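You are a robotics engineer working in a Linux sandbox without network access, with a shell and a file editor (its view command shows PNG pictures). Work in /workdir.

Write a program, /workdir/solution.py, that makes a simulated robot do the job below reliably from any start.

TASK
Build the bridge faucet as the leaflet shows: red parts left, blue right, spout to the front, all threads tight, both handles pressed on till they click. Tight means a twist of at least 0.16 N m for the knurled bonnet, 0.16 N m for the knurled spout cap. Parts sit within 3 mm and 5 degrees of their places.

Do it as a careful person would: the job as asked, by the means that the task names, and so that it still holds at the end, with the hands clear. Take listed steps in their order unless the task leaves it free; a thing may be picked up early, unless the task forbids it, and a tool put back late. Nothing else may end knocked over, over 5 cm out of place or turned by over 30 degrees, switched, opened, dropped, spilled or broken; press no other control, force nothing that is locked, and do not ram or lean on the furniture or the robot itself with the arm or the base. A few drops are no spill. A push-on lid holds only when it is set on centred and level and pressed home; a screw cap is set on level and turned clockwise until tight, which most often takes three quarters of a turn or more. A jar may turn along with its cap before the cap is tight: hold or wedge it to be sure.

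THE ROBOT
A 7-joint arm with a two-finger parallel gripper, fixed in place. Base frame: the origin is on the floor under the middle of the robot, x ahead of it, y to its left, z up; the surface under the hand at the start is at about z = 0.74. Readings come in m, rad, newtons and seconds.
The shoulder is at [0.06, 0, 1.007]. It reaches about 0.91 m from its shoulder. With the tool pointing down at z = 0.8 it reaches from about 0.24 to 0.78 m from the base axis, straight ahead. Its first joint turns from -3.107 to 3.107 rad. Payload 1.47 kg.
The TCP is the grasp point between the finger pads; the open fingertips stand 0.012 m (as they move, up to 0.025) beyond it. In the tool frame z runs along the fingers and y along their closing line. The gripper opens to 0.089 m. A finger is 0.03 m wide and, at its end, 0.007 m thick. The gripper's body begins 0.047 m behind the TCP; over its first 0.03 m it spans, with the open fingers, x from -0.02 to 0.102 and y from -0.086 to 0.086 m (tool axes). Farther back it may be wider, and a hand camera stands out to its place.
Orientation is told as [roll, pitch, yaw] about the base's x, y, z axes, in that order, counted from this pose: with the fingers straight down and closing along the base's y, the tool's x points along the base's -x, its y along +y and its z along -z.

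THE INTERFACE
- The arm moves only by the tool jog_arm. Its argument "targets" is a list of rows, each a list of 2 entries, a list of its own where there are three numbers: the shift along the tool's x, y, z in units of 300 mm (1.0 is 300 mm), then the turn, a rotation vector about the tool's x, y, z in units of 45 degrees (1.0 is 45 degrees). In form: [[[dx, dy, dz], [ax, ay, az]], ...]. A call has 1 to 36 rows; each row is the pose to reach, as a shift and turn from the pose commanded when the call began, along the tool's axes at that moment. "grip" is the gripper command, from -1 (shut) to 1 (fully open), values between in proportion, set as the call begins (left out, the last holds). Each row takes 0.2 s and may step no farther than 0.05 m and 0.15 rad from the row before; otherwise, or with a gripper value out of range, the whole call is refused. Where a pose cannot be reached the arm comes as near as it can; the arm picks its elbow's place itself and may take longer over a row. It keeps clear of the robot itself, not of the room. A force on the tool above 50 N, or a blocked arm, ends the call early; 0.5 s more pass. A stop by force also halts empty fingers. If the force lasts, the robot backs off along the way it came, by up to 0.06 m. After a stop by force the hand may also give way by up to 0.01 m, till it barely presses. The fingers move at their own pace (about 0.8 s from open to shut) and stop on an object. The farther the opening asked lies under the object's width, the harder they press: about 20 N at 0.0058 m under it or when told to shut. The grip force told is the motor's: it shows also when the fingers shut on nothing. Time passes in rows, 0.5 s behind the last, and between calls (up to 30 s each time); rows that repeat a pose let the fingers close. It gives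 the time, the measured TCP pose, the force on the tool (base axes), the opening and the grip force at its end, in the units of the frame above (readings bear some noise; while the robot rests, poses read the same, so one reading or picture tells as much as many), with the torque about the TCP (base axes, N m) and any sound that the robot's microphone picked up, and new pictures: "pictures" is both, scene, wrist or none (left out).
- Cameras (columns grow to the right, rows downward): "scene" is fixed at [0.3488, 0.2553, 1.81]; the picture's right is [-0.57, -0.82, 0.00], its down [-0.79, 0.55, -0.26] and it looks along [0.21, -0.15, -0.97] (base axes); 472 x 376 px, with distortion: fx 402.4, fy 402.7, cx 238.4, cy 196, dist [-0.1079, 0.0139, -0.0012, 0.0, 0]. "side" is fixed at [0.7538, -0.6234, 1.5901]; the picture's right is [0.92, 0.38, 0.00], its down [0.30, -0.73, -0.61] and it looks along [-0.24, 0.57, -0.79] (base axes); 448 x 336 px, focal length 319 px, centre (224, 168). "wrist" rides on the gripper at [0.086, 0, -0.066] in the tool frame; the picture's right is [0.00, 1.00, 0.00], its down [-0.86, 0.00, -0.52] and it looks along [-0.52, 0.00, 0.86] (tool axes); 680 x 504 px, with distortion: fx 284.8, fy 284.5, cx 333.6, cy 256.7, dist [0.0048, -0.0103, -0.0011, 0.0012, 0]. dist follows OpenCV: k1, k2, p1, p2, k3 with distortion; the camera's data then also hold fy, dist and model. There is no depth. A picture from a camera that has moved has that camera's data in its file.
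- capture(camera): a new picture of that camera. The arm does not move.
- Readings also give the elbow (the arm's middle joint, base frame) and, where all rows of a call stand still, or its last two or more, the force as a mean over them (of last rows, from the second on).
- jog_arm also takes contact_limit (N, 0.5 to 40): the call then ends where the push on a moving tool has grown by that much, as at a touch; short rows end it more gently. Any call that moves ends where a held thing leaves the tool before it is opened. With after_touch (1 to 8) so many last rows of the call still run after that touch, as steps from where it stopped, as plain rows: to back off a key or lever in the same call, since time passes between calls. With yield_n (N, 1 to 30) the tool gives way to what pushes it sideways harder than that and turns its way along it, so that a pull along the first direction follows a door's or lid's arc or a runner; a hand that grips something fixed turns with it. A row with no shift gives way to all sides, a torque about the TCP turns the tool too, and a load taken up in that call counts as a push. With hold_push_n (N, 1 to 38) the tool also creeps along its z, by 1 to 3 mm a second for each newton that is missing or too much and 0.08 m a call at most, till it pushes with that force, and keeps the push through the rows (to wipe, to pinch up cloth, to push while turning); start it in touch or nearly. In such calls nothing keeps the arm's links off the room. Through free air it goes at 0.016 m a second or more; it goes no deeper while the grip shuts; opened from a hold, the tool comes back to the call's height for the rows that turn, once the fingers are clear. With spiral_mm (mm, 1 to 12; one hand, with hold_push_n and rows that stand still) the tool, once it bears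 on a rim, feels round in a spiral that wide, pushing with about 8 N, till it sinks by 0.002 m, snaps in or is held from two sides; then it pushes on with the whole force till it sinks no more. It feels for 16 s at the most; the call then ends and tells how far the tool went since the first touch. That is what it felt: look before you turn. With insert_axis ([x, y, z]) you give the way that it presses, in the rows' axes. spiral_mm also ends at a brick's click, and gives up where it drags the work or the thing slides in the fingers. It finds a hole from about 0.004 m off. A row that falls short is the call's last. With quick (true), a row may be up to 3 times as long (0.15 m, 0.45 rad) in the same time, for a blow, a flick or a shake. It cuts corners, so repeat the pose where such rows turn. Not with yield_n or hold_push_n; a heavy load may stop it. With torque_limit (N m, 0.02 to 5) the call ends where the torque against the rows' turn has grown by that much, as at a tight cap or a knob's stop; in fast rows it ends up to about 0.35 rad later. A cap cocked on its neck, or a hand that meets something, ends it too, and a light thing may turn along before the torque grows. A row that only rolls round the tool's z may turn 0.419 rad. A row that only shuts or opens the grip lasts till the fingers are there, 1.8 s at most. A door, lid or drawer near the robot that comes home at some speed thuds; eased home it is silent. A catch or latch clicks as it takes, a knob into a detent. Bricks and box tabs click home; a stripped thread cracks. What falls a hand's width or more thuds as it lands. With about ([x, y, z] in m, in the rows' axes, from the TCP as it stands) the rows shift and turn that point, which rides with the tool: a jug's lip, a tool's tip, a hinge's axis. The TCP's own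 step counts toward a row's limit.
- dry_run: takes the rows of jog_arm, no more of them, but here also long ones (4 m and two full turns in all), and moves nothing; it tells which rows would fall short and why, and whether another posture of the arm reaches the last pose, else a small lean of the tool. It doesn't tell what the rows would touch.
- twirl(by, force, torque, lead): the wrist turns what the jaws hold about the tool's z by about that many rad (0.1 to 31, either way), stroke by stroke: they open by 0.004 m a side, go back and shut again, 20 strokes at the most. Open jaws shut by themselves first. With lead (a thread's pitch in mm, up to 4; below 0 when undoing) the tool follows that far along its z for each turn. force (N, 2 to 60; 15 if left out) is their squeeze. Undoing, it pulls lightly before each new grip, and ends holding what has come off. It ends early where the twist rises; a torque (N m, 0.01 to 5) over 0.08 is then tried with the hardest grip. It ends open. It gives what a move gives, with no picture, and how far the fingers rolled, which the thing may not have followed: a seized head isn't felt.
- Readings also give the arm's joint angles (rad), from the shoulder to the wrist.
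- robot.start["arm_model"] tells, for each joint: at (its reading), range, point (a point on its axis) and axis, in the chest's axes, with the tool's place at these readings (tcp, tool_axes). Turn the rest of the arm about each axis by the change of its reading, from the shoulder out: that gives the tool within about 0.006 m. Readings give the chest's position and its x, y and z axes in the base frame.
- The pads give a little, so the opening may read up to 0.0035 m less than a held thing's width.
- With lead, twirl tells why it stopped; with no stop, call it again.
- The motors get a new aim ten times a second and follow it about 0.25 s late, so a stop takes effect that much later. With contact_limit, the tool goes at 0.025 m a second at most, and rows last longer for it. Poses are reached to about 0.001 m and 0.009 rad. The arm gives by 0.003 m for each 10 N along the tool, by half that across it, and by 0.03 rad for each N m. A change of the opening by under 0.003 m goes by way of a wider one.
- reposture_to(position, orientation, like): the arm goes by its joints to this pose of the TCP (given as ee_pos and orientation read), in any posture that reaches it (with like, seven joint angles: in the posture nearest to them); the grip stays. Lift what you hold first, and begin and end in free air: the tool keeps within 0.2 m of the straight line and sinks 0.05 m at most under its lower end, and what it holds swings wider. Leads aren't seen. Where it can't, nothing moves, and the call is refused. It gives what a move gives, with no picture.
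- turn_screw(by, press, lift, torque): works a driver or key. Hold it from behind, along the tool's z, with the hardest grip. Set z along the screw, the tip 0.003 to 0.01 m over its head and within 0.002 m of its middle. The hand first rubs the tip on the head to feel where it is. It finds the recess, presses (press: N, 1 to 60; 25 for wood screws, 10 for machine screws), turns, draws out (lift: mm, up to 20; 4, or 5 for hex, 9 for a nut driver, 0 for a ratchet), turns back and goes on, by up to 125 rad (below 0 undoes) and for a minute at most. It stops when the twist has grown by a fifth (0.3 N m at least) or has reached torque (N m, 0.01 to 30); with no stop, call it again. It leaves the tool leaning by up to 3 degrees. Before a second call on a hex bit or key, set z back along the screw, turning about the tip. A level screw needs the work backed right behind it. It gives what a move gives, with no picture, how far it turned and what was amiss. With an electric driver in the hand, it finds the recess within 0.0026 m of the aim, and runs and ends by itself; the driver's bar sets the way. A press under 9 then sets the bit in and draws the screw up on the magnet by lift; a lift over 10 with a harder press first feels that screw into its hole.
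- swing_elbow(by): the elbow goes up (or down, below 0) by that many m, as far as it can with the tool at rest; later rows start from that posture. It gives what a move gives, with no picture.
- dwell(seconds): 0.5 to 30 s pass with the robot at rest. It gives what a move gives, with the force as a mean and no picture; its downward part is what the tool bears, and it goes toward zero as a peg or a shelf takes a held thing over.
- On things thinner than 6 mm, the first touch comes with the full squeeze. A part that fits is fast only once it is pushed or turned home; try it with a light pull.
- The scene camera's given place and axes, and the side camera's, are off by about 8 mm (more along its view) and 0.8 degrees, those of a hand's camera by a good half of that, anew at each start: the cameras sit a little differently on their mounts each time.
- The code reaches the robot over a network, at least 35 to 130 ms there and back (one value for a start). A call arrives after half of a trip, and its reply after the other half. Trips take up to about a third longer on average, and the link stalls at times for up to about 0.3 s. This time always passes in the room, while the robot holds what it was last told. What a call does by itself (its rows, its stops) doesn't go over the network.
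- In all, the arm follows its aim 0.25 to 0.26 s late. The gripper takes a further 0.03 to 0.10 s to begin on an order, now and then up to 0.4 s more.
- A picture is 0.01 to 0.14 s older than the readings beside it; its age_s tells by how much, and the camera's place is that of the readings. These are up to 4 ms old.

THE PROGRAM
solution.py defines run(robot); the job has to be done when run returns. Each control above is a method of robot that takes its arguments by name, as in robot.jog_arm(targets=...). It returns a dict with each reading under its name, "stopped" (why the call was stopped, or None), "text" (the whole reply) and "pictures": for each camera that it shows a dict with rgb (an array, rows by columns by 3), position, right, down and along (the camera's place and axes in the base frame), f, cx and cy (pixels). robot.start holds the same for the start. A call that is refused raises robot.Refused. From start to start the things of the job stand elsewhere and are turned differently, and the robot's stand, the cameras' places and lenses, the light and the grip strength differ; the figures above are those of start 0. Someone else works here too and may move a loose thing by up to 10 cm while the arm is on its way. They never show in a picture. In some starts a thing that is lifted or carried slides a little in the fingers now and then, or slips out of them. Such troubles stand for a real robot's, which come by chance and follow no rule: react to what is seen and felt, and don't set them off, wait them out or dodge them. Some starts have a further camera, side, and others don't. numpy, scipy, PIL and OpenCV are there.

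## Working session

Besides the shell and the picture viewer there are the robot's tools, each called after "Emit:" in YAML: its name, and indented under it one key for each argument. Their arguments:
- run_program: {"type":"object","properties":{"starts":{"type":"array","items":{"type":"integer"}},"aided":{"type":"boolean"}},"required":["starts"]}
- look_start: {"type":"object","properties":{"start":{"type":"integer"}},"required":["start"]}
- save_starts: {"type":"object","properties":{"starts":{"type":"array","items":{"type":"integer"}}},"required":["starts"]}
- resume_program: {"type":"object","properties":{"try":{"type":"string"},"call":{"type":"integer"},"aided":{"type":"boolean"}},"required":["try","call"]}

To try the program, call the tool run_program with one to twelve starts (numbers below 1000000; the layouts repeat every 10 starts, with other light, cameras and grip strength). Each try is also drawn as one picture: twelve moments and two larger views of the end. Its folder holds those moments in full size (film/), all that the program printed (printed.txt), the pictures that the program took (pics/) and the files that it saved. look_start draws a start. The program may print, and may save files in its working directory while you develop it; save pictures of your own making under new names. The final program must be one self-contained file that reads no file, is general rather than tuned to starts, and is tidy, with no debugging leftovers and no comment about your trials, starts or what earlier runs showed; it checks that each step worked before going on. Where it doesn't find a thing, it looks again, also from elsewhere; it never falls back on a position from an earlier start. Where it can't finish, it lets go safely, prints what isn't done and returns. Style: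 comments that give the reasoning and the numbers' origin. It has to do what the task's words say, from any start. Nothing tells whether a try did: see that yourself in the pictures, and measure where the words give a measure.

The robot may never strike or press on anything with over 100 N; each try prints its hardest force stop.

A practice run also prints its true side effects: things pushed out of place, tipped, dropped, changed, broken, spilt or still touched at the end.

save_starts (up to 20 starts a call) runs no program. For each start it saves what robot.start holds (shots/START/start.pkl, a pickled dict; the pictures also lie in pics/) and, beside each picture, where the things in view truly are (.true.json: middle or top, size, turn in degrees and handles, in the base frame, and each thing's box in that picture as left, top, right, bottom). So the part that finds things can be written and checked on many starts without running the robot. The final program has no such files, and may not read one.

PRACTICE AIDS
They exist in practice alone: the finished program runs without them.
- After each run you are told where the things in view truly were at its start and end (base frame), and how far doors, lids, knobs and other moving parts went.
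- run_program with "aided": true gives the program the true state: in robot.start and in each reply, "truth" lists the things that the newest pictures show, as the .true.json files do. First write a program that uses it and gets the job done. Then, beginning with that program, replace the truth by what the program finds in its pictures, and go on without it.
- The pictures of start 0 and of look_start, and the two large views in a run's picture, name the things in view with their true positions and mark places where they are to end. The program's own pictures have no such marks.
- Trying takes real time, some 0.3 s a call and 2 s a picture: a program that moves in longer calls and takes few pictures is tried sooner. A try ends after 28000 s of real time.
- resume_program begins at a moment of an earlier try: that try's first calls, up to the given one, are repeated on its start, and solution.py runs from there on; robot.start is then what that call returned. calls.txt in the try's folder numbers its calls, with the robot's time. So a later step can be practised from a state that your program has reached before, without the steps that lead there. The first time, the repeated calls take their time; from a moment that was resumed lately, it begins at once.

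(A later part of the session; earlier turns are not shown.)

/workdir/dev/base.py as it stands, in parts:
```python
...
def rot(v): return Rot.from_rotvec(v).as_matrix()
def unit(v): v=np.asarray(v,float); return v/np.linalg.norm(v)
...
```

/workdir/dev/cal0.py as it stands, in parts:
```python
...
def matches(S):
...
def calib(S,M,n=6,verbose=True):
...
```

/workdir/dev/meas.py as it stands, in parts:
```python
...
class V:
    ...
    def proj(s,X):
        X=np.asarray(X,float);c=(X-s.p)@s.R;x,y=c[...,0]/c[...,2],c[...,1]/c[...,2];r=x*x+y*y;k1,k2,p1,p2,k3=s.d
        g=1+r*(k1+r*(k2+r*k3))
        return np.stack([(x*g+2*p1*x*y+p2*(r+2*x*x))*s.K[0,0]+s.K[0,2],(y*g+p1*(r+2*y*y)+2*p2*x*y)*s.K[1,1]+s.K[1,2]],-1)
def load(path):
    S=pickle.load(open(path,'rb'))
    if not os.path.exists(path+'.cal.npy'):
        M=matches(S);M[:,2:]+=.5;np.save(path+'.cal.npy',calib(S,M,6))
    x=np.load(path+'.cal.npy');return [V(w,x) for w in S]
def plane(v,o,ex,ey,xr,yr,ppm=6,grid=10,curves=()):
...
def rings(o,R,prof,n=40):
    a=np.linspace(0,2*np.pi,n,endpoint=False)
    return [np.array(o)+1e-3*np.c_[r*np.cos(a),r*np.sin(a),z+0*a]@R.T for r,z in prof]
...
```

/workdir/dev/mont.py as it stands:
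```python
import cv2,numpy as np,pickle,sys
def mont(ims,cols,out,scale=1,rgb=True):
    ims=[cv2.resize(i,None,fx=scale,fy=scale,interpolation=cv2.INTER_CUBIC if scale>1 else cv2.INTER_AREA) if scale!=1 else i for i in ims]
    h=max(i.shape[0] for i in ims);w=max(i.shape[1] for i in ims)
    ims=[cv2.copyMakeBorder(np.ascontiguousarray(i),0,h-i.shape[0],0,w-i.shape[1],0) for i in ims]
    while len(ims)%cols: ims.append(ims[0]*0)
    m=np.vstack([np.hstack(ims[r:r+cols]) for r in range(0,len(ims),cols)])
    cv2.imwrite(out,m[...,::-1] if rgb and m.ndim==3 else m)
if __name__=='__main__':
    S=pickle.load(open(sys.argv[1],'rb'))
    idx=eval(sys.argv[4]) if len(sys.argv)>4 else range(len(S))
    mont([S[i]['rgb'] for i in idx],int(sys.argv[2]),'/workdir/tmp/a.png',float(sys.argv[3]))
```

Emit:
run_program:
  starts: [10,1,2,3,4,5,6,7,8,9,11,15]
  aided: true

```text
start 10: the program ran to its end; ended at 109 s after 84 calls; force stops 0; side effects: none; picture: runs/006_start10/film.png
truly, at the start (base frame, m): faucet body on its granite slab middle [0.67, 0.083, 0.829], turned 126.0 degrees; red cartridge middle [0.728, -0.282, 0.791], turned -109.0 degrees; blue cartridge middle [0.722, 0.309, 0.791], turned -99.0 degrees; porcelain collar middle [0.524, 0.306, 0.761], turned -34.0 degrees; swan neck spout middle [0.536, -0.272, 0.815], turned -19.0 degrees; knurled bonnet middle [0.478, 0.11, 0.757], turned 77.0 degrees; hot handle middle [0.667, 0.366, 0.769], turned 70.0 degrees; knurled bonnet middle [0.493, -0.116, 0.757], turned -78.0 degrees; cold handle middle [0.636, -0.386, 0.769], turned -114.0 degrees; knurled spout cap middle [0.423, 0.423, 0.752], turned 73.0 degrees; spout board middle [0.604, -0.303, 0.764], turned -109.0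 degrees
truly, at the end (base frame, m): faucet body on its granite slab middle [0.67, 0.083, 0.829], turned 126.0 degrees; red cartridge middle [0.728, -0.282, 0.791], turned -109.0 degrees; blue cartridge middle [0.722, 0.309, 0.791], turned -99.0 degrees; porcelain collar middle [0.524, 0.306, 0.761], turned -34.0 degrees; swan neck spout middle [0.536, -0.272, 0.815], turned -19.0 degrees; knurled bonnet middle [0.478, 0.11, 0.757], turned 77.0 degrees; hot handle middle [0.667, 0.366, 0.769], turned 70.0 degrees; knurled bonnet middle [0.493, -0.116, 0.757], turned -78.0 degrees; cold handle middle [0.636, -0.386, 0.769], turned -114.0 degrees; knurled spout cap middle [0.423, 0.423, 0.752], turned 73.0 degrees; spout board middle [0.604, -0.303, 0.764], turned -109.0 degrees; round vase middle [0.9, -0.56, 0.835], turned 110.0 degrees
28

start 1: the program ran to its end; ended at 114 s after 84 calls; force stops 0; side effects: none; picture: runs/006_start1/film.png
truly, at the start (base frame, m): faucet body on its granite slab middle [0.483, -0.075, 0.829], turned -3.0 degrees; red cartridge middle [0.707, -0.282, 0.791], turned -99.0 degrees; blue cartridge middle [0.725, 0.229, 0.791], turned -87.0 degrees; porcelain collar middle [0.636, 0.29, 0.761], turned -26.0 degrees; swan neck spout middle [0.516, -0.303, 0.815], turned -9.0 degrees; knurled bonnet middle [0.546, 0.421, 0.763], turned 129.0 degrees; hot handle middle [0.662, 0.17, 0.769], turned -100.0 degrees; knurled bonnet middle [0.656, -0.289, 0.771], turned -78.0 degrees; cold handle middle [0.61, -0.382, 0.769], turned -99.0 degrees; knurled spout cap middle [0.516, 0.124, 0.758], turned -88.0 degrees; collar board middle [0.612, 0.283, 0.753], turned -87.0 degrees
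truly, at the end (base frame, m): faucet body on its granite slab middle [0.483, -0.075, 0.829], turned -3.0 degrees; red cartridge middle [0.707, -0.282, 0.791], turned -99.0 degrees; blue cartridge middle [0.725, 0.229, 0.791], turned -87.0 degrees; porcelain collar middle [0.636, 0.29, 0.761], turned -26.0 degrees; swan neck spout middle [0.516, -0.303, 0.815], turned -9.0 degrees; knurled bonnet middle [0.546, 0.421, 0.763], turned 129.0 degrees; hot handle middle [0.662, 0.17, 0.769], turned -100.0 degrees; knurled bonnet middle [0.656, -0.289, 0.771], turned -78.0 degrees; cold handle middle [0.61, -0.382, 0.769], turned -99.0 degrees; knurled spout cap middle [0.516, 0.124, 0.758], turned -88.0 degrees; spout board middle [0.589, -0.323, 0.764], turned -99.0 degrees; round vase middle [0.9, -0.66, 0.835], turned 110.0 degrees
28

start 2: the program ran to its end; ended at 114 s after 84 calls; force stops 0; side effects: none; picture: runs/006_start2/film.png
truly, at the start (base frame, m): faucet body on its granite slab middle [0.493, -0.136, 0.829], turned 154.0 degrees; red cartridge middle [0.679, -0.377, 0.791], turned -101.0 degrees; blue cartridge middle [0.702, 0.176, 0.791], turned -101.0 degrees; porcelain collar middle [0.692, -0.062, 0.747], turned -66.0 degrees; swan neck spout middle [0.487, -0.393, 0.815], turned -11.0 degrees; knurled bonnet middle [0.567, 0.182, 0.771], turned -68.0 degrees; hot handle middle [0.767, 0.031, 0.755], turned -134.0 degrees; knurled bonnet middle [0.787, -0.162, 0.757], turned -178.0 degrees; cold handle middle [0.594, -0.467, 0.769], turned -18.0 degrees; knurled spout cap middle [0.645, 0.056, 0.758], turned 134.0 degrees; collar board middle [0.606, 0.257, 0.753], turned -101.0 degrees
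truly, at the end (base frame, m): faucet body on its granite slab middle [0.493, -0.136, 0.829], turned 154.0 degrees; red cartridge middle [0.679, -0.377, 0.791], turned -101.0 degrees; blue cartridge middle [0.702, 0.176, 0.791], turned -101.0 degrees; porcelain collar middle [0.692, -0.062, 0.747], turned -66.0 degrees; swan neck spout middle [0.487, -0.393, 0.815], turned -11.0 degrees; knurled bonnet middle [0.567, 0.182, 0.771], turned -68.0 degrees; hot handle middle [0.767, 0.031, 0.755], turned -134.0 degrees; knurled bonnet middle [0.787, -0.162, 0.757], turned -178.0 degrees; cold handle middle [0.594, -0.467, 0.769], turned -18.0 degrees; knurled spout cap middle [0.645, 0.056, 0.758], turned 134.0 degrees; spout board middle [0.559, -0.415, 0.764], turned -101.0 degrees; round vase middle [0.9, -0.71, 0.835], turned 110.0 degrees
28

start 3: the program ran to its end; ended at 108 s after 84 calls; force stops 0; side effects: none; picture: runs/006_start3/film.png
truly, at the start (base frame, m): faucet body on its granite slab middle [0.613, 0.001, 0.829], turned -84.0 degrees; red cartridge middle [0.74, -0.296, 0.791], turned -105.0 degrees; blue cartridge middle [0.673, 0.28, 0.791], turned -97.0 degrees; porcelain collar middle [0.465, 0.045, 0.747], turned 38.0 degrees; swan neck spout middle [0.548, -0.299, 0.815], turned -15.0 degrees; knurled bonnet middle [0.512, 0.455, 0.771], turned 159.0 degrees; hot handle middle [0.66, 0.414, 0.769], turned 2.0 degrees; knurled bonnet middle [0.485, -0.31, 0.771], turned -150.0 degrees; cold handle middle [0.658, -0.362, 0.769], turned 126.0 degrees; knurled spout cap middle [0.739, 0.168, 0.758], turned -54.0 degrees; collar board middle [0.571, 0.353, 0.753], turned -97.0 degrees
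truly, at the end (base frame, m): faucet body on its granite slab middle [0.613, 0.001, 0.829], turned -84.0 degrees; red cartridge middle [0.74, -0.296, 0.791], turned -105.0 degrees; blue cartridge middle [0.673, 0.28, 0.791], turned -97.0 degrees; porcelain collar middle [0.465, 0.045, 0.747], turned 38.0 degrees; swan neck spout middle [0.548, -0.299, 0.815], turned -15.0 degrees; knurled bonnet middle [0.512, 0.455, 0.771], turned 159.0 degrees; hot handle middle [0.66, 0.414, 0.769], turned 2.0 degrees; knurled bonnet middle [0.485, -0.31, 0.771], turned -150.0 degrees; cold handle middle [0.658, -0.362, 0.769], turned 126.0 degrees; knurled spout cap middle [0.739, 0.168, 0.758], turned -54.0 degrees; spout board middle [0.619, -0.325, 0.764], turned -105.0 degrees; round vase middle [0.9, -0.61, 0.835], turned 110.0 degrees
28

start 4: the program ran to its end; ended at 113 s after 84 calls; force stops 0; side effects: none; picture: runs/006_start4/film.png
truly, at the start (base frame, m): faucet body on its granite slab middle [0.632, -0.165, 0.829], turned -88.0 degrees; red cartridge middle [0.744, -0.42, 0.791], turned -96.0 degrees; blue cartridge middle [0.73, 0.065, 0.791], turned -90.0 degrees; porcelain collar middle [0.473, -0.049, 0.747], turned 153.0 degrees; swan neck spout middle [0.555, -0.454, 0.815], turned -6.0 degrees; knurled bonnet middle [0.522, -0.212, 0.757], turned 103.0 degrees; hot handle middle [0.754, 0.157, 0.769], turned 102.0 degrees; knurled bonnet middle [0.737, -0.221, 0.757], turned 58.0 degrees; cold handle middle [0.637, -0.521, 0.769], turned 175.0 degrees; knurled spout cap middle [0.643, 0.266, 0.758], turned 87.0 degrees; collar board middle [0.62, 0.125, 0.753], turned -90.0 degrees
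truly, at the end (base frame, m): faucet body on its granite slab middle [0.632, -0.165, 0.829], turned -88.0 degrees; red cartridge middle [0.744, -0.42, 0.791], turned -96.0 degrees; blue cartridge middle [0.73, 0.065, 0.791], turned -90.0 degrees; porcelain collar middle [0.473, -0.049, 0.747], turned 153.0 degrees; swan neck spout middle [0.555, -0.454, 0.815], turned -6.0 degrees; knurled bonnet middle [0.522, -0.212, 0.757], turned 103.0 degrees; hot handle middle [0.754, 0.157, 0.769], turned 102.0 degrees; knurled bonnet middle [0.737, -0.221, 0.757], turned 58.0 degrees; cold handle middle [0.637, -0.521, 0.769], turned 175.0 degrees; knurled spout cap middle [0.643, 0.266, 0.758], turned 87.0 degrees; spout board middle [0.628, -0.469, 0.764], turned -96.0 degrees
28

start 5: the program ran to its end; ended at 113 s after 84 calls; force stops 0; side effects: none; picture: runs/006_start5/film.png
truly, at the start (base frame, m): faucet body on its granite slab middle [0.64, -0.085, 0.829], turned -177.0 degrees; red cartridge middle [0.705, -0.246, 0.791], turned -94.0 degrees; blue cartridge middle [0.707, 0.301, 0.791], turned -97.0 degrees; porcelain collar middle [0.534, 0.066, 0.747], turned -16.0 degrees; swan neck spout middle [0.517, -0.287, 0.815], turned -4.0 degrees; knurled bonnet middle [0.72, 0.159, 0.759], turned 165.0 degrees; hot handle middle [0.649, 0.099, 0.755], turned -158.0 degrees; knurled bonnet middle [0.573, -0.206, 0.771], turned 79.0 degrees; cold handle middle [0.618, -0.356, 0.769], turned -94.0 degrees; knurled spout cap middle [0.736, 0.11, 0.758], turned -53.0 degrees; spout board middle [0.592, -0.299, 0.764], turned -94.0 degrees; leaflet middle [0.907, -0.012, 0.873], turned -88.0 degrees
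truly, at the end (base frame, m): faucet body on its granite slab middle [0.64, -0.085, 0.829], turned -177.0 degrees; red cartridge middle [0.705, -0.246, 0.791], turned -94.0 degrees; blue cartridge middle [0.707, 0.301, 0.791], turned -97.0 degrees; porcelain collar middle [0.534, 0.066, 0.747], turned -16.0 degrees; swan neck spout middle [0.517, -0.287, 0.815], turned -4.0 degrees; knurled bonnet middle [0.72, 0.159, 0.759], turned 165.0 degrees; hot handle middle [0.649, 0.099, 0.755], turned -158.0 degrees; knurled bonnet middle [0.573, -0.206, 0.771], turned 79.0 degrees; cold handle middle [0.618, -0.356, 0.769], turned -94.0 degrees; knurled spout cap middle [0.736, 0.11, 0.758], turned -53.0 degrees; spout board middle [0.592, -0.299, 0.764], turned -94.0 degrees; round vase middle [0.9, -0.61, 0.835], turned 110.0 degrees
28

start 6: the program ran to its end; ended at 111 s after 84 calls; force stops 0; side effects: none; picture: runs/006_start6/film.png
truly, at the start (base frame, m): faucet body on its granite slab middle [0.48, -0.012, 0.829], turned -105.0 degrees; red cartridge middle [0.739, -0.254, 0.791], turned -87.0 degrees; blue cartridge middle [0.712, 0.265, 0.791], turned -94.0 degrees; porcelain collar middle [0.698, 0.186, 0.747], turned 26.0 degrees; swan neck spout middle [0.557, -0.317, 0.815], turned 3.0 degrees; knurled bonnet middle [0.545, 0.438, 0.771], turned -129.0 degrees; hot handle middle [0.71, 0.387, 0.769], turned -66.0 degrees; knurled bonnet middle [0.67, -0.047, 0.757], turned -152.0 degrees; cold handle middle [0.657, -0.359, 0.769], turned 79.0 degrees; knurled spout cap middle [0.497, 0.247, 0.772], turned -118.0 degrees; collar board middle [0.606, 0.332, 0.753], turned -94.0 degrees
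truly, at the end (base frame, m): faucet body on its granite slab middle [0.48, -0.012, 0.829], turned -105.0 degrees; red cartridge middle [0.739, -0.254, 0.791], turned -87.0 degrees; blue cartridge middle [0.712, 0.265, 0.791], turned -94.0 degrees; porcelain collar middle [0.698, 0.186, 0.747], turned 26.0 degrees; swan neck spout middle [0.557, -0.317, 0.815], turned 3.0 degrees; knurled bonnet middle [0.545, 0.438, 0.771], turned -129.0 degrees; hot handle middle [0.71, 0.387, 0.769], turned -66.0 degrees; knurled bonnet middle [0.67, -0.047, 0.757], turned -152.0 degrees; cold handle middle [0.657, -0.359, 0.769], turned 79.0 degrees; knurled spout cap middle [0.497, 0.247, 0.772], turned -118.0 degrees; spout board middle [0.632, -0.32, 0.764], turned -87.0 degrees; round vase middle [0.9, -0.61, 0.835], turned 110.0 degrees
28

start 7: the program ran to its end; ended at 110 s after 84 calls; force stops 0; side effects: none; picture: runs/006_start7/film.png
truly, at the start (base frame, m): faucet body on its granite slab middle [0.583, 0.007, 0.829], turned -124.0 degrees; red cartridge middle [0.698, -0.24, 0.791], turned -92.0 degrees; blue cartridge middle [0.721, 0.268, 0.791], turned -86.0 degrees; porcelain collar middle [0.527, 0.431, 0.761], turned -36.0 degrees; swan neck spout middle [0.511, -0.286, 0.815], turned -2.0 degrees; knurled bonnet middle [0.71, 0.402, 0.771], turned -29.0 degrees; hot handle middle [0.633, 0.377, 0.769], turned -86.0 degrees; knurled bonnet middle [0.66, -0.188, 0.771], turned 91.0 degrees; cold handle middle [0.628, -0.323, 0.769], turned 170.0 degrees; knurled spout cap middle [0.802, 0.272, 0.758], turned 78.0 degrees; spout board middle [0.586, -0.296, 0.764], turned -92.0 degrees
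truly, at the end (base frame, m): faucet body on its granite slab middle [0.583, 0.007, 0.829], turned -124.0 degrees; red cartridge middle [0.698, -0.24, 0.791], turned -92.0 degrees; blue cartridge middle [0.721, 0.268, 0.791], turned -86.0 degrees; porcelain collar middle [0.527, 0.431, 0.761], turned -36.0 degrees; swan neck spout middle [0.511, -0.286, 0.815], turned -2.0 degrees; knurled bonnet middle [0.71, 0.402, 0.771], turned -29.0 degrees; hot handle middle [0.633, 0.377, 0.769], turned -86.0 degrees; knurled bonnet middle [0.66, -0.188, 0.771], turned 91.0 degrees; cold handle middle [0.628, -0.323, 0.769], turned 170.0 degrees; knurled spout cap middle [0.802, 0.272, 0.758], turned 78.0 degrees; spout board middle [0.586, -0.296, 0.764], turned -92.0 degrees; round vase middle [0.9, -0.61, 0.835], turned 110.0 degrees
28

start 8: the program ran to its end; ended at 115 s after 84 calls; force stops 0; side effects: none; picture: runs/006_start8/film.png
truly, at the start (base frame, m): faucet body on its granite slab middle [0.482, 0.045, 0.829], turned -8.0 degrees; red cartridge middle [0.681, -0.264, 0.791], turned -89.0 degrees; blue cartridge middle [0.717, 0.266, 0.791], turned -86.0 degrees; porcelain collar middle [0.817, 0.311, 0.747], turned -52.0 degrees; swan neck spout middle [0.497, -0.32, 0.815], turned 1.0 degrees; knurled bonnet middle [0.458, 0.312, 0.771], turned 34.0 degrees; hot handle middle [0.709, 0.331, 0.769], turned -133.0 degrees; knurled bonnet middle [0.538, -0.081, 0.757], turned -96.0 degrees; cold handle middle [0.603, -0.38, 0.769], turned -89.0 degrees; knurled spout cap middle [0.496, 0.474, 0.752], turned 74.0 degrees; spout board middle [0.572, -0.326, 0.764], turned -89.0 degrees
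truly, at the end (base frame, m): faucet body on its granite slab middle [0.482, 0.045, 0.829], turned -8.0 degrees; red cartridge middle [0.681, -0.264, 0.791], turned -89.0 degrees; blue cartridge middle [0.717, 0.266, 0.791], turned -86.0 degrees; porcelain collar middle [0.817, 0.311, 0.747], turned -52.0 degrees; swan neck spout middle [0.497, -0.32, 0.815], turned 1.0 degrees; knurled bonnet middle [0.458, 0.312, 0.771], turned 34.0 degrees; hot handle middle [0.709, 0.331, 0.769], turned -133.0 degrees; knurled bonnet middle [0.538, -0.081, 0.757], turned -96.0 degrees; cold handle middle [0.603, -0.38, 0.769], turned -89.0 degrees; knurled spout cap middle [0.496, 0.474, 0.752], turned 74.0 degrees; spout board middle [0.572, -0.326, 0.764], turned -89.0 degrees; round vase middle [0.9, -0.61, 0.835], turned 110.0 degrees
28

start 9: the program ran to its end; ended at 113 s after 84 calls; force stops 0; side effects: none; picture: runs/006_start9/film.png
truly, at the start (base frame, m): faucet body on its granite slab middle [0.523, -0.133, 0.829], turned 158.0 degrees; red cartridge middle [0.695, -0.34, 0.791], turned -95.0 degrees; blue cartridge middle [0.709, 0.223, 0.791], turned -79.0 degrees; porcelain collar middle [0.496, 0.064, 0.747], turned -85.0 degrees; swan neck spout middle [0.506, -0.375, 0.815], turned -5.0 degrees; knurled bonnet middle [0.716, 0.078, 0.757], turned -87.0 degrees; hot handle middle [0.723, 0.297, 0.769], turned -95.0 degrees; knurled bonnet middle [0.599, -0.283, 0.771], turned 178.0 degrees; cold handle middle [0.607, -0.41, 0.769], turned -17.0 degrees; knurled spout cap middle [0.589, 0.053, 0.758], turned -130.0 degrees; collar board middle [0.59, 0.261, 0.753], turned -79.0 degrees
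truly, at the end (base frame, m): faucet body on its granite slab middle [0.523, -0.133, 0.829], turned 158.0 degrees; red cartridge middle [0.695, -0.34, 0.791], turned -95.0 degrees; blue cartridge middle [0.709, 0.223, 0.791], turned -79.0 degrees; porcelain collar middle [0.496, 0.064, 0.747], turned -85.0 degrees; swan neck spout middle [0.506, -0.375, 0.815], turned -5.0 degrees; knurled bonnet middle [0.716, 0.078, 0.757], turned -87.0 degrees; hot handle middle [0.723, 0.297, 0.769], turned -95.0 degrees; knurled bonnet middle [0.599, -0.283, 0.771], turned 178.0 degrees; cold handle middle [0.607, -0.41, 0.769], turned -17.0 degrees; knurled spout cap middle [0.589, 0.053, 0.758], turned -130.0 degrees; spout board middle [0.58, -0.39, 0.764], turned -95.0 degrees
28

start 11: the program ran to its end; ended at 111 s after 84 calls; force stops 0; side effects: none; picture: runs/006_start11/film.png
truly, at the start (base frame, m): faucet body on its granite slab middle [0.483, -0.075, 0.829], turned -3.0 degrees; red cartridge middle [0.707, -0.281, 0.791], turned -99.0 degrees; blue cartridge middle [0.725, 0.229, 0.791], turned -87.0 degrees; porcelain collar middle [0.636, 0.291, 0.761], turned -26.0 degrees; swan neck spout middle [0.516, -0.303, 0.815], turned -9.0 degrees; knurled bonnet middle [0.546, 0.422, 0.763], turned 129.0 degrees; hot handle middle [0.662, 0.17, 0.769], turned -100.0 degrees; knurled bonnet middle [0.657, -0.289, 0.771], turned -78.0 degrees; cold handle middle [0.61, -0.382, 0.769], turned -99.0 degrees; knurled spout cap middle [0.516, 0.124, 0.758], turned -88.0 degrees; spout board middle [0.589, -0.323, 0.764], turned -99.0 degrees
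truly, at the end (base frame, m): faucet body on its granite slab middle [0.483, -0.075, 0.829], turned -3.0 degrees; red cartridge middle [0.707, -0.281, 0.791], turned -99.0 degrees; blue cartridge middle [0.725, 0.229, 0.791], turned -87.0 degrees; porcelain collar middle [0.636, 0.291, 0.761], turned -26.0 degrees; swan neck spout middle [0.516, -0.303, 0.815], turned -9.0 degrees; knurled bonnet middle [0.546, 0.422, 0.763], turned 129.0 degrees; hot handle middle [0.662, 0.17, 0.769], turned -100.0 degrees; knurled bonnet middle [0.657, -0.289, 0.771], turned -78.0 degrees; cold handle middle [0.61, -0.382, 0.769], turned -99.0 degrees; knurled spout cap middle [0.516, 0.124, 0.758], turned -88.0 degrees; spout board middle [0.589, -0.323, 0.764], turned -99.0 degrees; round vase middle [0.9, -0.66, 0.835], turned 110.0 degrees
28

start 15: the program ran to its end; ended at 109 s after 84 calls; force stops 0; side effects: none; picture: runs/006_start15/film.png
truly, at the start (base frame, m): faucet body on its granite slab middle [0.64, -0.085, 0.829], turned -177.0 degrees; red cartridge middle [0.705, -0.246, 0.791], turned -94.0 degrees; blue cartridge middle [0.707, 0.301, 0.791], turned -97.0 degrees; porcelain collar middle [0.534, 0.066, 0.747], turned -16.0 degrees; swan neck spout middle [0.517, -0.287, 0.815], turned -4.0 degrees; knurled bonnet middle [0.72, 0.159, 0.759], turned 165.0 degrees; hot handle middle [0.649, 0.099, 0.755], turned -158.0 degrees; knurled bonnet middle [0.573, -0.206, 0.771], turned 79.0 degrees; cold handle middle [0.618, -0.356, 0.769], turned -94.0 degrees; knurled spout cap middle [0.736, 0.11, 0.758], turned -53.0 degrees; spout board middle [0.592, -0.299, 0.764], turned -94.0 degrees
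truly, at the end (base frame, m): faucet body on its granite slab middle [0.64, -0.085, 0.829], turned -177.0 degrees; red cartridge middle [0.705, -0.246, 0.791], turned -94.0 degrees; blue cartridge middle [0.707, 0.301, 0.791], turned -97.0 degrees; porcelain collar middle [0.534, 0.066, 0.747], turned -16.0 degrees; swan neck spout middle [0.517, -0.287, 0.815], turned -4.0 degrees; knurled bonnet middle [0.72, 0.159, 0.759], turned 165.0 degrees; hot handle middle [0.649, 0.099, 0.755], turned -158.0 degrees; knurled bonnet middle [0.573, -0.206, 0.771], turned 79.0 degrees; cold handle middle [0.618, -0.356, 0.769], turned -94.0 degrees; knurled spout cap middle [0.736, 0.11, 0.758], turned -53.0 degrees; spout board middle [0.592, -0.299, 0.764], turned -94.0 degrees; round vase middle [0.9, -0.61, 0.835], turned 110.0 degrees
28
```

```bash
cd /workdir && python3 - <<'EOF'
import sys; sys.path.insert(0,'/workdir/dev')
from meas import *
ims=[]
for st in [10,1,2,3,4,5,6,7,8,9,11,15]:
    path=f'runs/006_start{st}/shots.pkl'
    S=pickle.load(open(path,'rb'))
    M=matches(S);M[:,2:]+=.5;print('start',st);np.save(path+'.cal.npy',calib(S,M,6));x=calib(S,M,10,False);print('   intr',(x*1e3).round(1)[6:])
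    S2=[s for s in S if s['tag']=='survey' or 'faucet' in s['tag']];M=matches(S2);M[:,2:]+=.5;print('   sub',(calib(S2,M,6,False)*1e3).round(2))
    if st in (1,2,4,8,11,15):
        im=S[3]['rgb'];L=np.log(cv2.GaussianBlur(im.astype(np.float32),(0,0),.6)+4);a=L[...,0]-L[...,1];b=L[...,1]-L[...,2]
        y=b-1.3*a;y-=np.median(y)
        ims+=[im[:400],cv2.applyColorMap(np.clip(80+y*350,0,255).astype(np.uint8),cv2.COLORMAP_TURBO)[:400,:,::-1]]
mont(ims,4,'tmp/a.png',.72)
EOF
```

```text
start 10
6 14271 rms 0.214 [-3.63 -0.4  -5.08  8.37  2.84  4.36] [0.02 0.04 0.03 0.09 0.05 0.03]
 table 4286 0.7399484036992479 [-2.24880798e-04  8.07126801e-04  7.40043782e-01]
   intr [ 0.2  0.5 -0.  -0. ]
   sub [-3.77 -0.29 -5.04  8.66  3.28  4.57]
start 1
6 17812 rms 0.204 [-3.78  1.75 -8.47  5.87  4.8   6.51] [0.02 0.04 0.04 0.07 0.05 0.03]
 table 5693 0.7397782698960396 [3.63819766e-04 1.81864272e-04 7.39856323e-01]
   intr [ 0.2  0.5 -0.4  0.3]
   sub [-3.77  1.83 -8.66  6.    4.86  6.52]
start 2
6 16677 rms 0.227 [ 1.82 -0.92 -8.22 -4.31  9.16 -0.18] [0.02 0.05 0.04 0.08 0.05 0.03]
 table 3901 0.740100850101443 [1.76264275e-03 2.22715255e-04 7.40058412e-01]
   intr [-0.6 -1.1  0.  -0.6]
   sub [ 1.7  -0.97 -8.3  -4.57  9.25 -0.54]
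start 3
6 17371 rms 0.217 [ -4.1    0.4    2.17  -3.71 -14.34   5.56] [0.02 0.04 0.03 0.07 0.05 0.03]
 table 4667 0.7393314911077759 [-5.97670138e-04  4.85091912e-04  7.39475508e-01]
   intr [ 0.1  0.1 -0.7  0.2]
   sub [ -4.14   0.36   2.08  -3.85 -14.22   5.47]
start 4
6 20957 rms 0.195 [-0.54  2.37  1.23 -3.    0.75 -2.13] [0.02 0.03 0.02 0.06 0.04 0.02]
 table 4005 0.7397497727677006 [-1.56797890e-03 -5.48574011e-04  7.39867075e-01]
   intr [ 1.7 -0.4  0.2  0. ]
   sub [-0.39  2.61  0.81 -2.6   0.42 -2.27]
start 5
6 27982 rms 0.197 [  3.91  -1.74 -12.82   0.91   1.46   4.99] [0.01 0.03 0.02 0.06 0.04 0.02]
 table 5177 0.7398636971798935 [2.73472536e-04 1.29891516e-04 7.39902738e-01]
   intr [-1.1 -0.  -0.3  0.4]
   sub [  3.91  -1.67 -12.84   1.16   1.55   5.04]
start 6
6 11449 rms 0.232 [ 0.18  0.12  1.91 -2.66  1.26  3.58] [0.02 0.05 0.05 0.09 0.06 0.04]
 table 4505 0.7396987345191979 [3.70824771e-04 1.29168556e-04 7.39739072e-01]
   intr [ 0.5 -0.5 -0.2  0.3]
   sub [ 0.23 -0.16  1.97 -3.18  1.03  3.4 ]
start 7
6 14375 rms 0.227 [-1.68 -3.73 -2.14 -7.17  8.4  -2.45] [0.02 0.04 0.04 0.08 0.06 0.03]
 table 4074 0.7399037517901164 [1.55165047e-03 6.82152444e-04 7.39895634e-01]
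   intr [-0.4  0.2  0.4 -0.1]
   sub [-1.81 -3.82 -1.97 -7.38  8.75 -2.65]
start 8
6 10759 rms 0.249 [-0.81  1.94  1.67 -6.15  0.39  5.28] [0.03 0.07 0.06 0.13 0.08 0.05]
 table 3347 0.7393637544228184 [-7.27998319e-04 -7.14345444e-04  7.39545832e-01]
   intr [ 0.3 -1.3 -1.   0.5]
   sub [-0.73  1.63  1.82 -6.37  0.19  4.95]
start 9
6 21925 rms 0.204 [-0.91  2.62 -3.07  8.72 -4.85  2.81] [0.02 0.04 0.03 0.06 0.04 0.02]
 table 4929 0.7400962023087534 [ 1.26309085e-03 -4.14946494e-04  7.39962942e-01]
   intr [-1.3 -0.2 -0.4 -0.1]
   sub [-0.89  2.36 -2.97  8.03 -4.94  2.7 ]
start 11
6 14766 rms 0.215 [ 1.97 -0.37  4.89 -4.11 -3.1  -1.73] [0.02 0.05 0.04 0.08 0.05 0.03]
 table 3324 0.7396376108320022 [-7.04888026e-04  1.86477065e-04  7.39779656e-01]
   intr [-0.8  0.1  0.3  0.2]
   sub [ 2.02 -0.19  4.91 -3.96 -3.27 -1.83]
start 15
6 28006 rms 0.203 [ 0.27 -0.61 -8.55 -5.08  2.39  1.02] [0.01 0.03 0.02 0.06 0.04 0.02]
 table 4504 0.7399284452736263 [-3.70994836e-04  9.01734431e-05  7.39993784e-01]
   intr [ 0.6 -0.2 -0.2  0. ]
   sub [ 0.2  -1.13 -8.11 -5.96  2.62  1.14]
```

View /workdir/tmp/a.png

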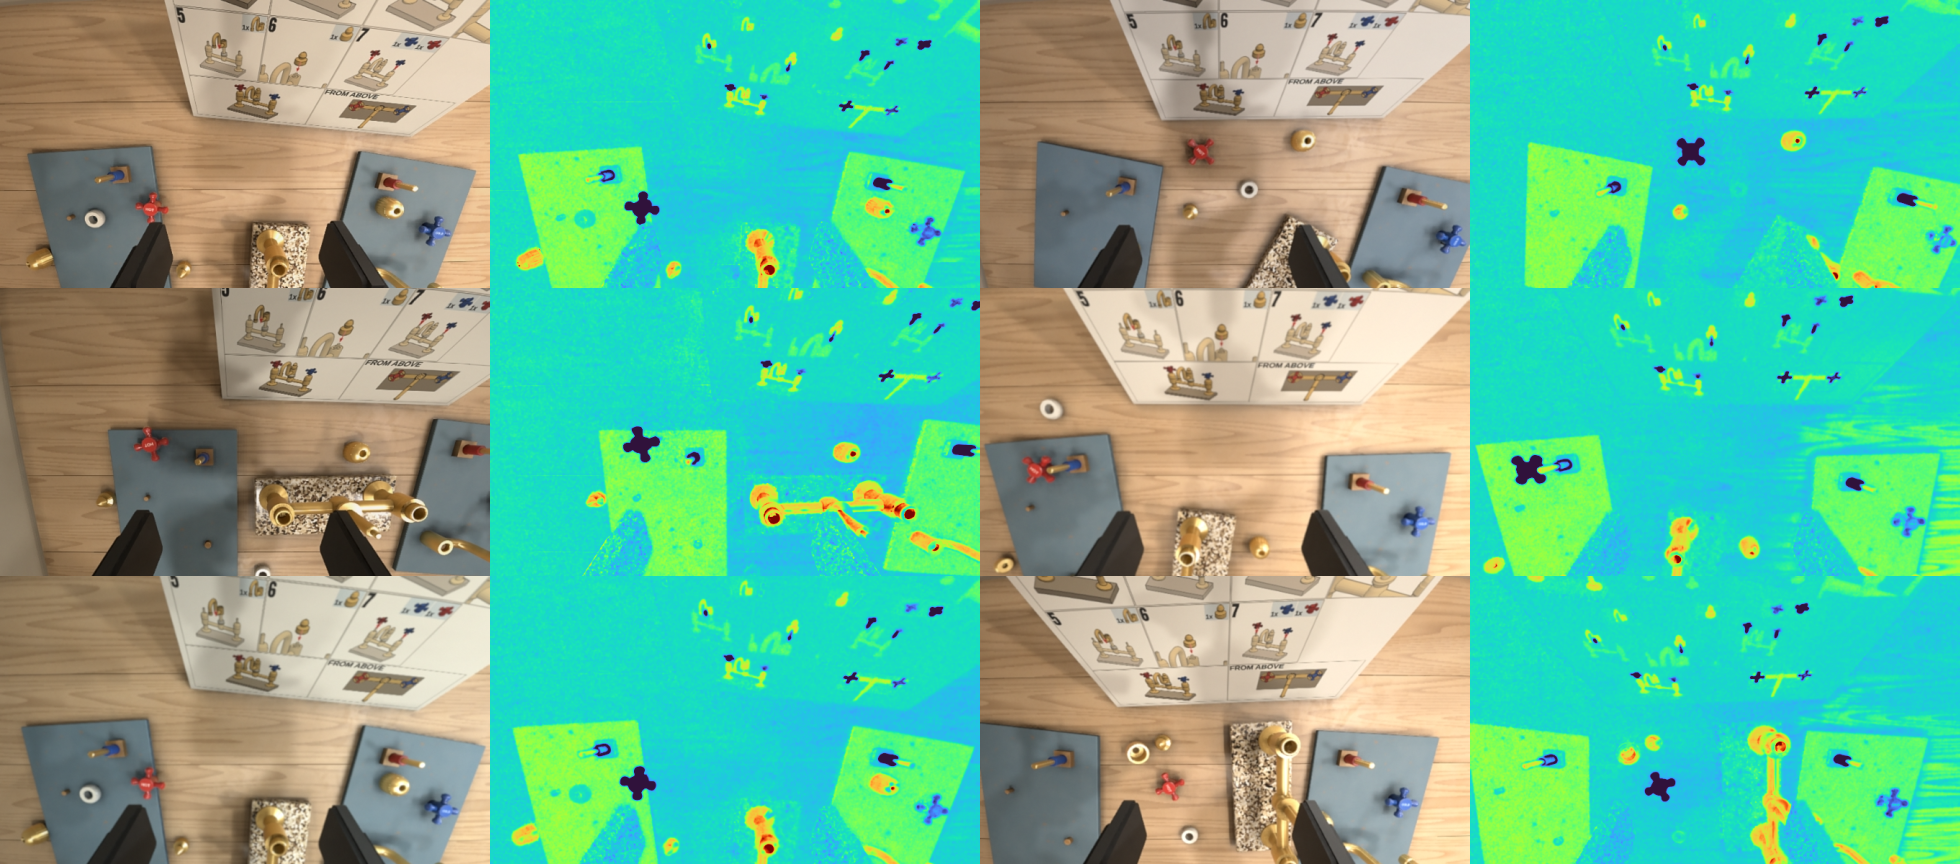

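```bash
cd /workdir && cat > dev/shapes.py <<'EOF'
import numpy as np, cv2
from base import rot, unit
ANG=np.linspace(0,2*np.pi,36,endpoint=False)
def lathe(prof,at=(0,0,0),turn=(0,0,0)):
    P=np.vstack([np.c_[r*np.cos(ANG),r*np.sin(ANG),z+0*ANG] for r,z in prof])
    return (P@rot(turn).T+at)/1000
def outline(v,pieces,R,p,gap=2.):
    H=[]
    for P in pieces:
        X=P@R.T+p;u=v.proj(X).astype(np.float32);i=cv2.convexHull(u,returnPoints=False)[:,0];H.append((u[i],X[i]))
    out=[]
    for k,(u,X) in enumerate(H):
        u=np.vstack([u,u[:1]]);X=np.vstack([X,X[:1]]);s=np.r_[0,np.cumsum(np.linalg.norm(np.diff(u,axis=0),axis=1))];t=np.arange(0,s[-1],gap)
        Y=np.array([np.interp(t,s,X[:,a]) for a in range(3)]).T
        for y,q in zip(Y,v.proj(Y)):
            if all(j==k or cv2.pointPolygonTest(H[j][0],tuple(q),True)<0.05 for j in range(len(H))): out.append(y)
    return np.array(out)
EOF
cat > tmp/m.py <<'EOF'
import sys; sys.path.insert(0,'/workdir/dev')
from meas import *
from shapes import *
W=load('runs/004_start0/shots.pkl');I=np.eye(3);ez=np.array([0,0,1.])
ims=[]
def side(v,o,ax,h,pieces,R=I,extra=[]):
    o=np.array(o);ex=unit(np.cross(o-v.p,ax));n=unit(o+ax*h/2e3-v.p)
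    ims.append(plane(v,o+ax*h/2e3,ex,np.cross(ex,n),(-36,36),(-36,36),6,10,[outline(v,pieces,R,o)]+rings(o,R,extra,24)))
cart=[lathe([(8.5,0),(8.5,32)]),lathe([(4.5,32),(4.5,73),(3.5,74)])]
for i in (11,12):side(W[i],[0.722,0.3085,0.754],ez,74,cart)
col=[lathe([(15,0),(18,4),(18,10),(15,14)])]
for i in (14,16):side(W[i],[0.524,0.306,0.754],ez,14,col,extra=[(9,14)])
bon=[lathe([(19,0),(19,16),(17,24),(13,31),(9,34)])]
for i in (23,25,26,27):side(W[i],[0.478,0.11,0.74],ez,34,bon,extra=[(6,34)])
han=[lathe([(10.5,0),(10.5,30)])]+[lathe(p,(0,0,22),(0,np.pi/2,0))@rot([0,0,k*np.pi/2]).T for k in range(4) for p in ([(4.5,9),(4,22)],[(4,21),(6.5,25),(6.5,28),(3,31)])]
for i in (8,9,10):side(W[i],[0.667,0.366,0.754],ez,30,han,rot([0,0,np.radians(70)]))
side(W[36],[0.636,-0.386,0.754],ez,30,han,rot([0,0,np.radians(-114)]))
cap=[lathe([(13,0),(15,2),(15,14),(9,17)]),lathe([(9,17),(5,21)]),lathe([(5,21),(9,26),(7,32),(2,36)])]
for hd in [163]:
  R=rot([0,0,np.radians(hd)])@rot([0,np.radians(114),0]);o=np.array([0.423,0.4225,0.752])-R[:,2]*.018
  for i in (17,19,21,20):side(W[i],o,R[:,2],36,cap,R)
mont(ims,4,'tmp/a.png')
EOF
python3 tmp/m.py
```

```text
(no output)
```

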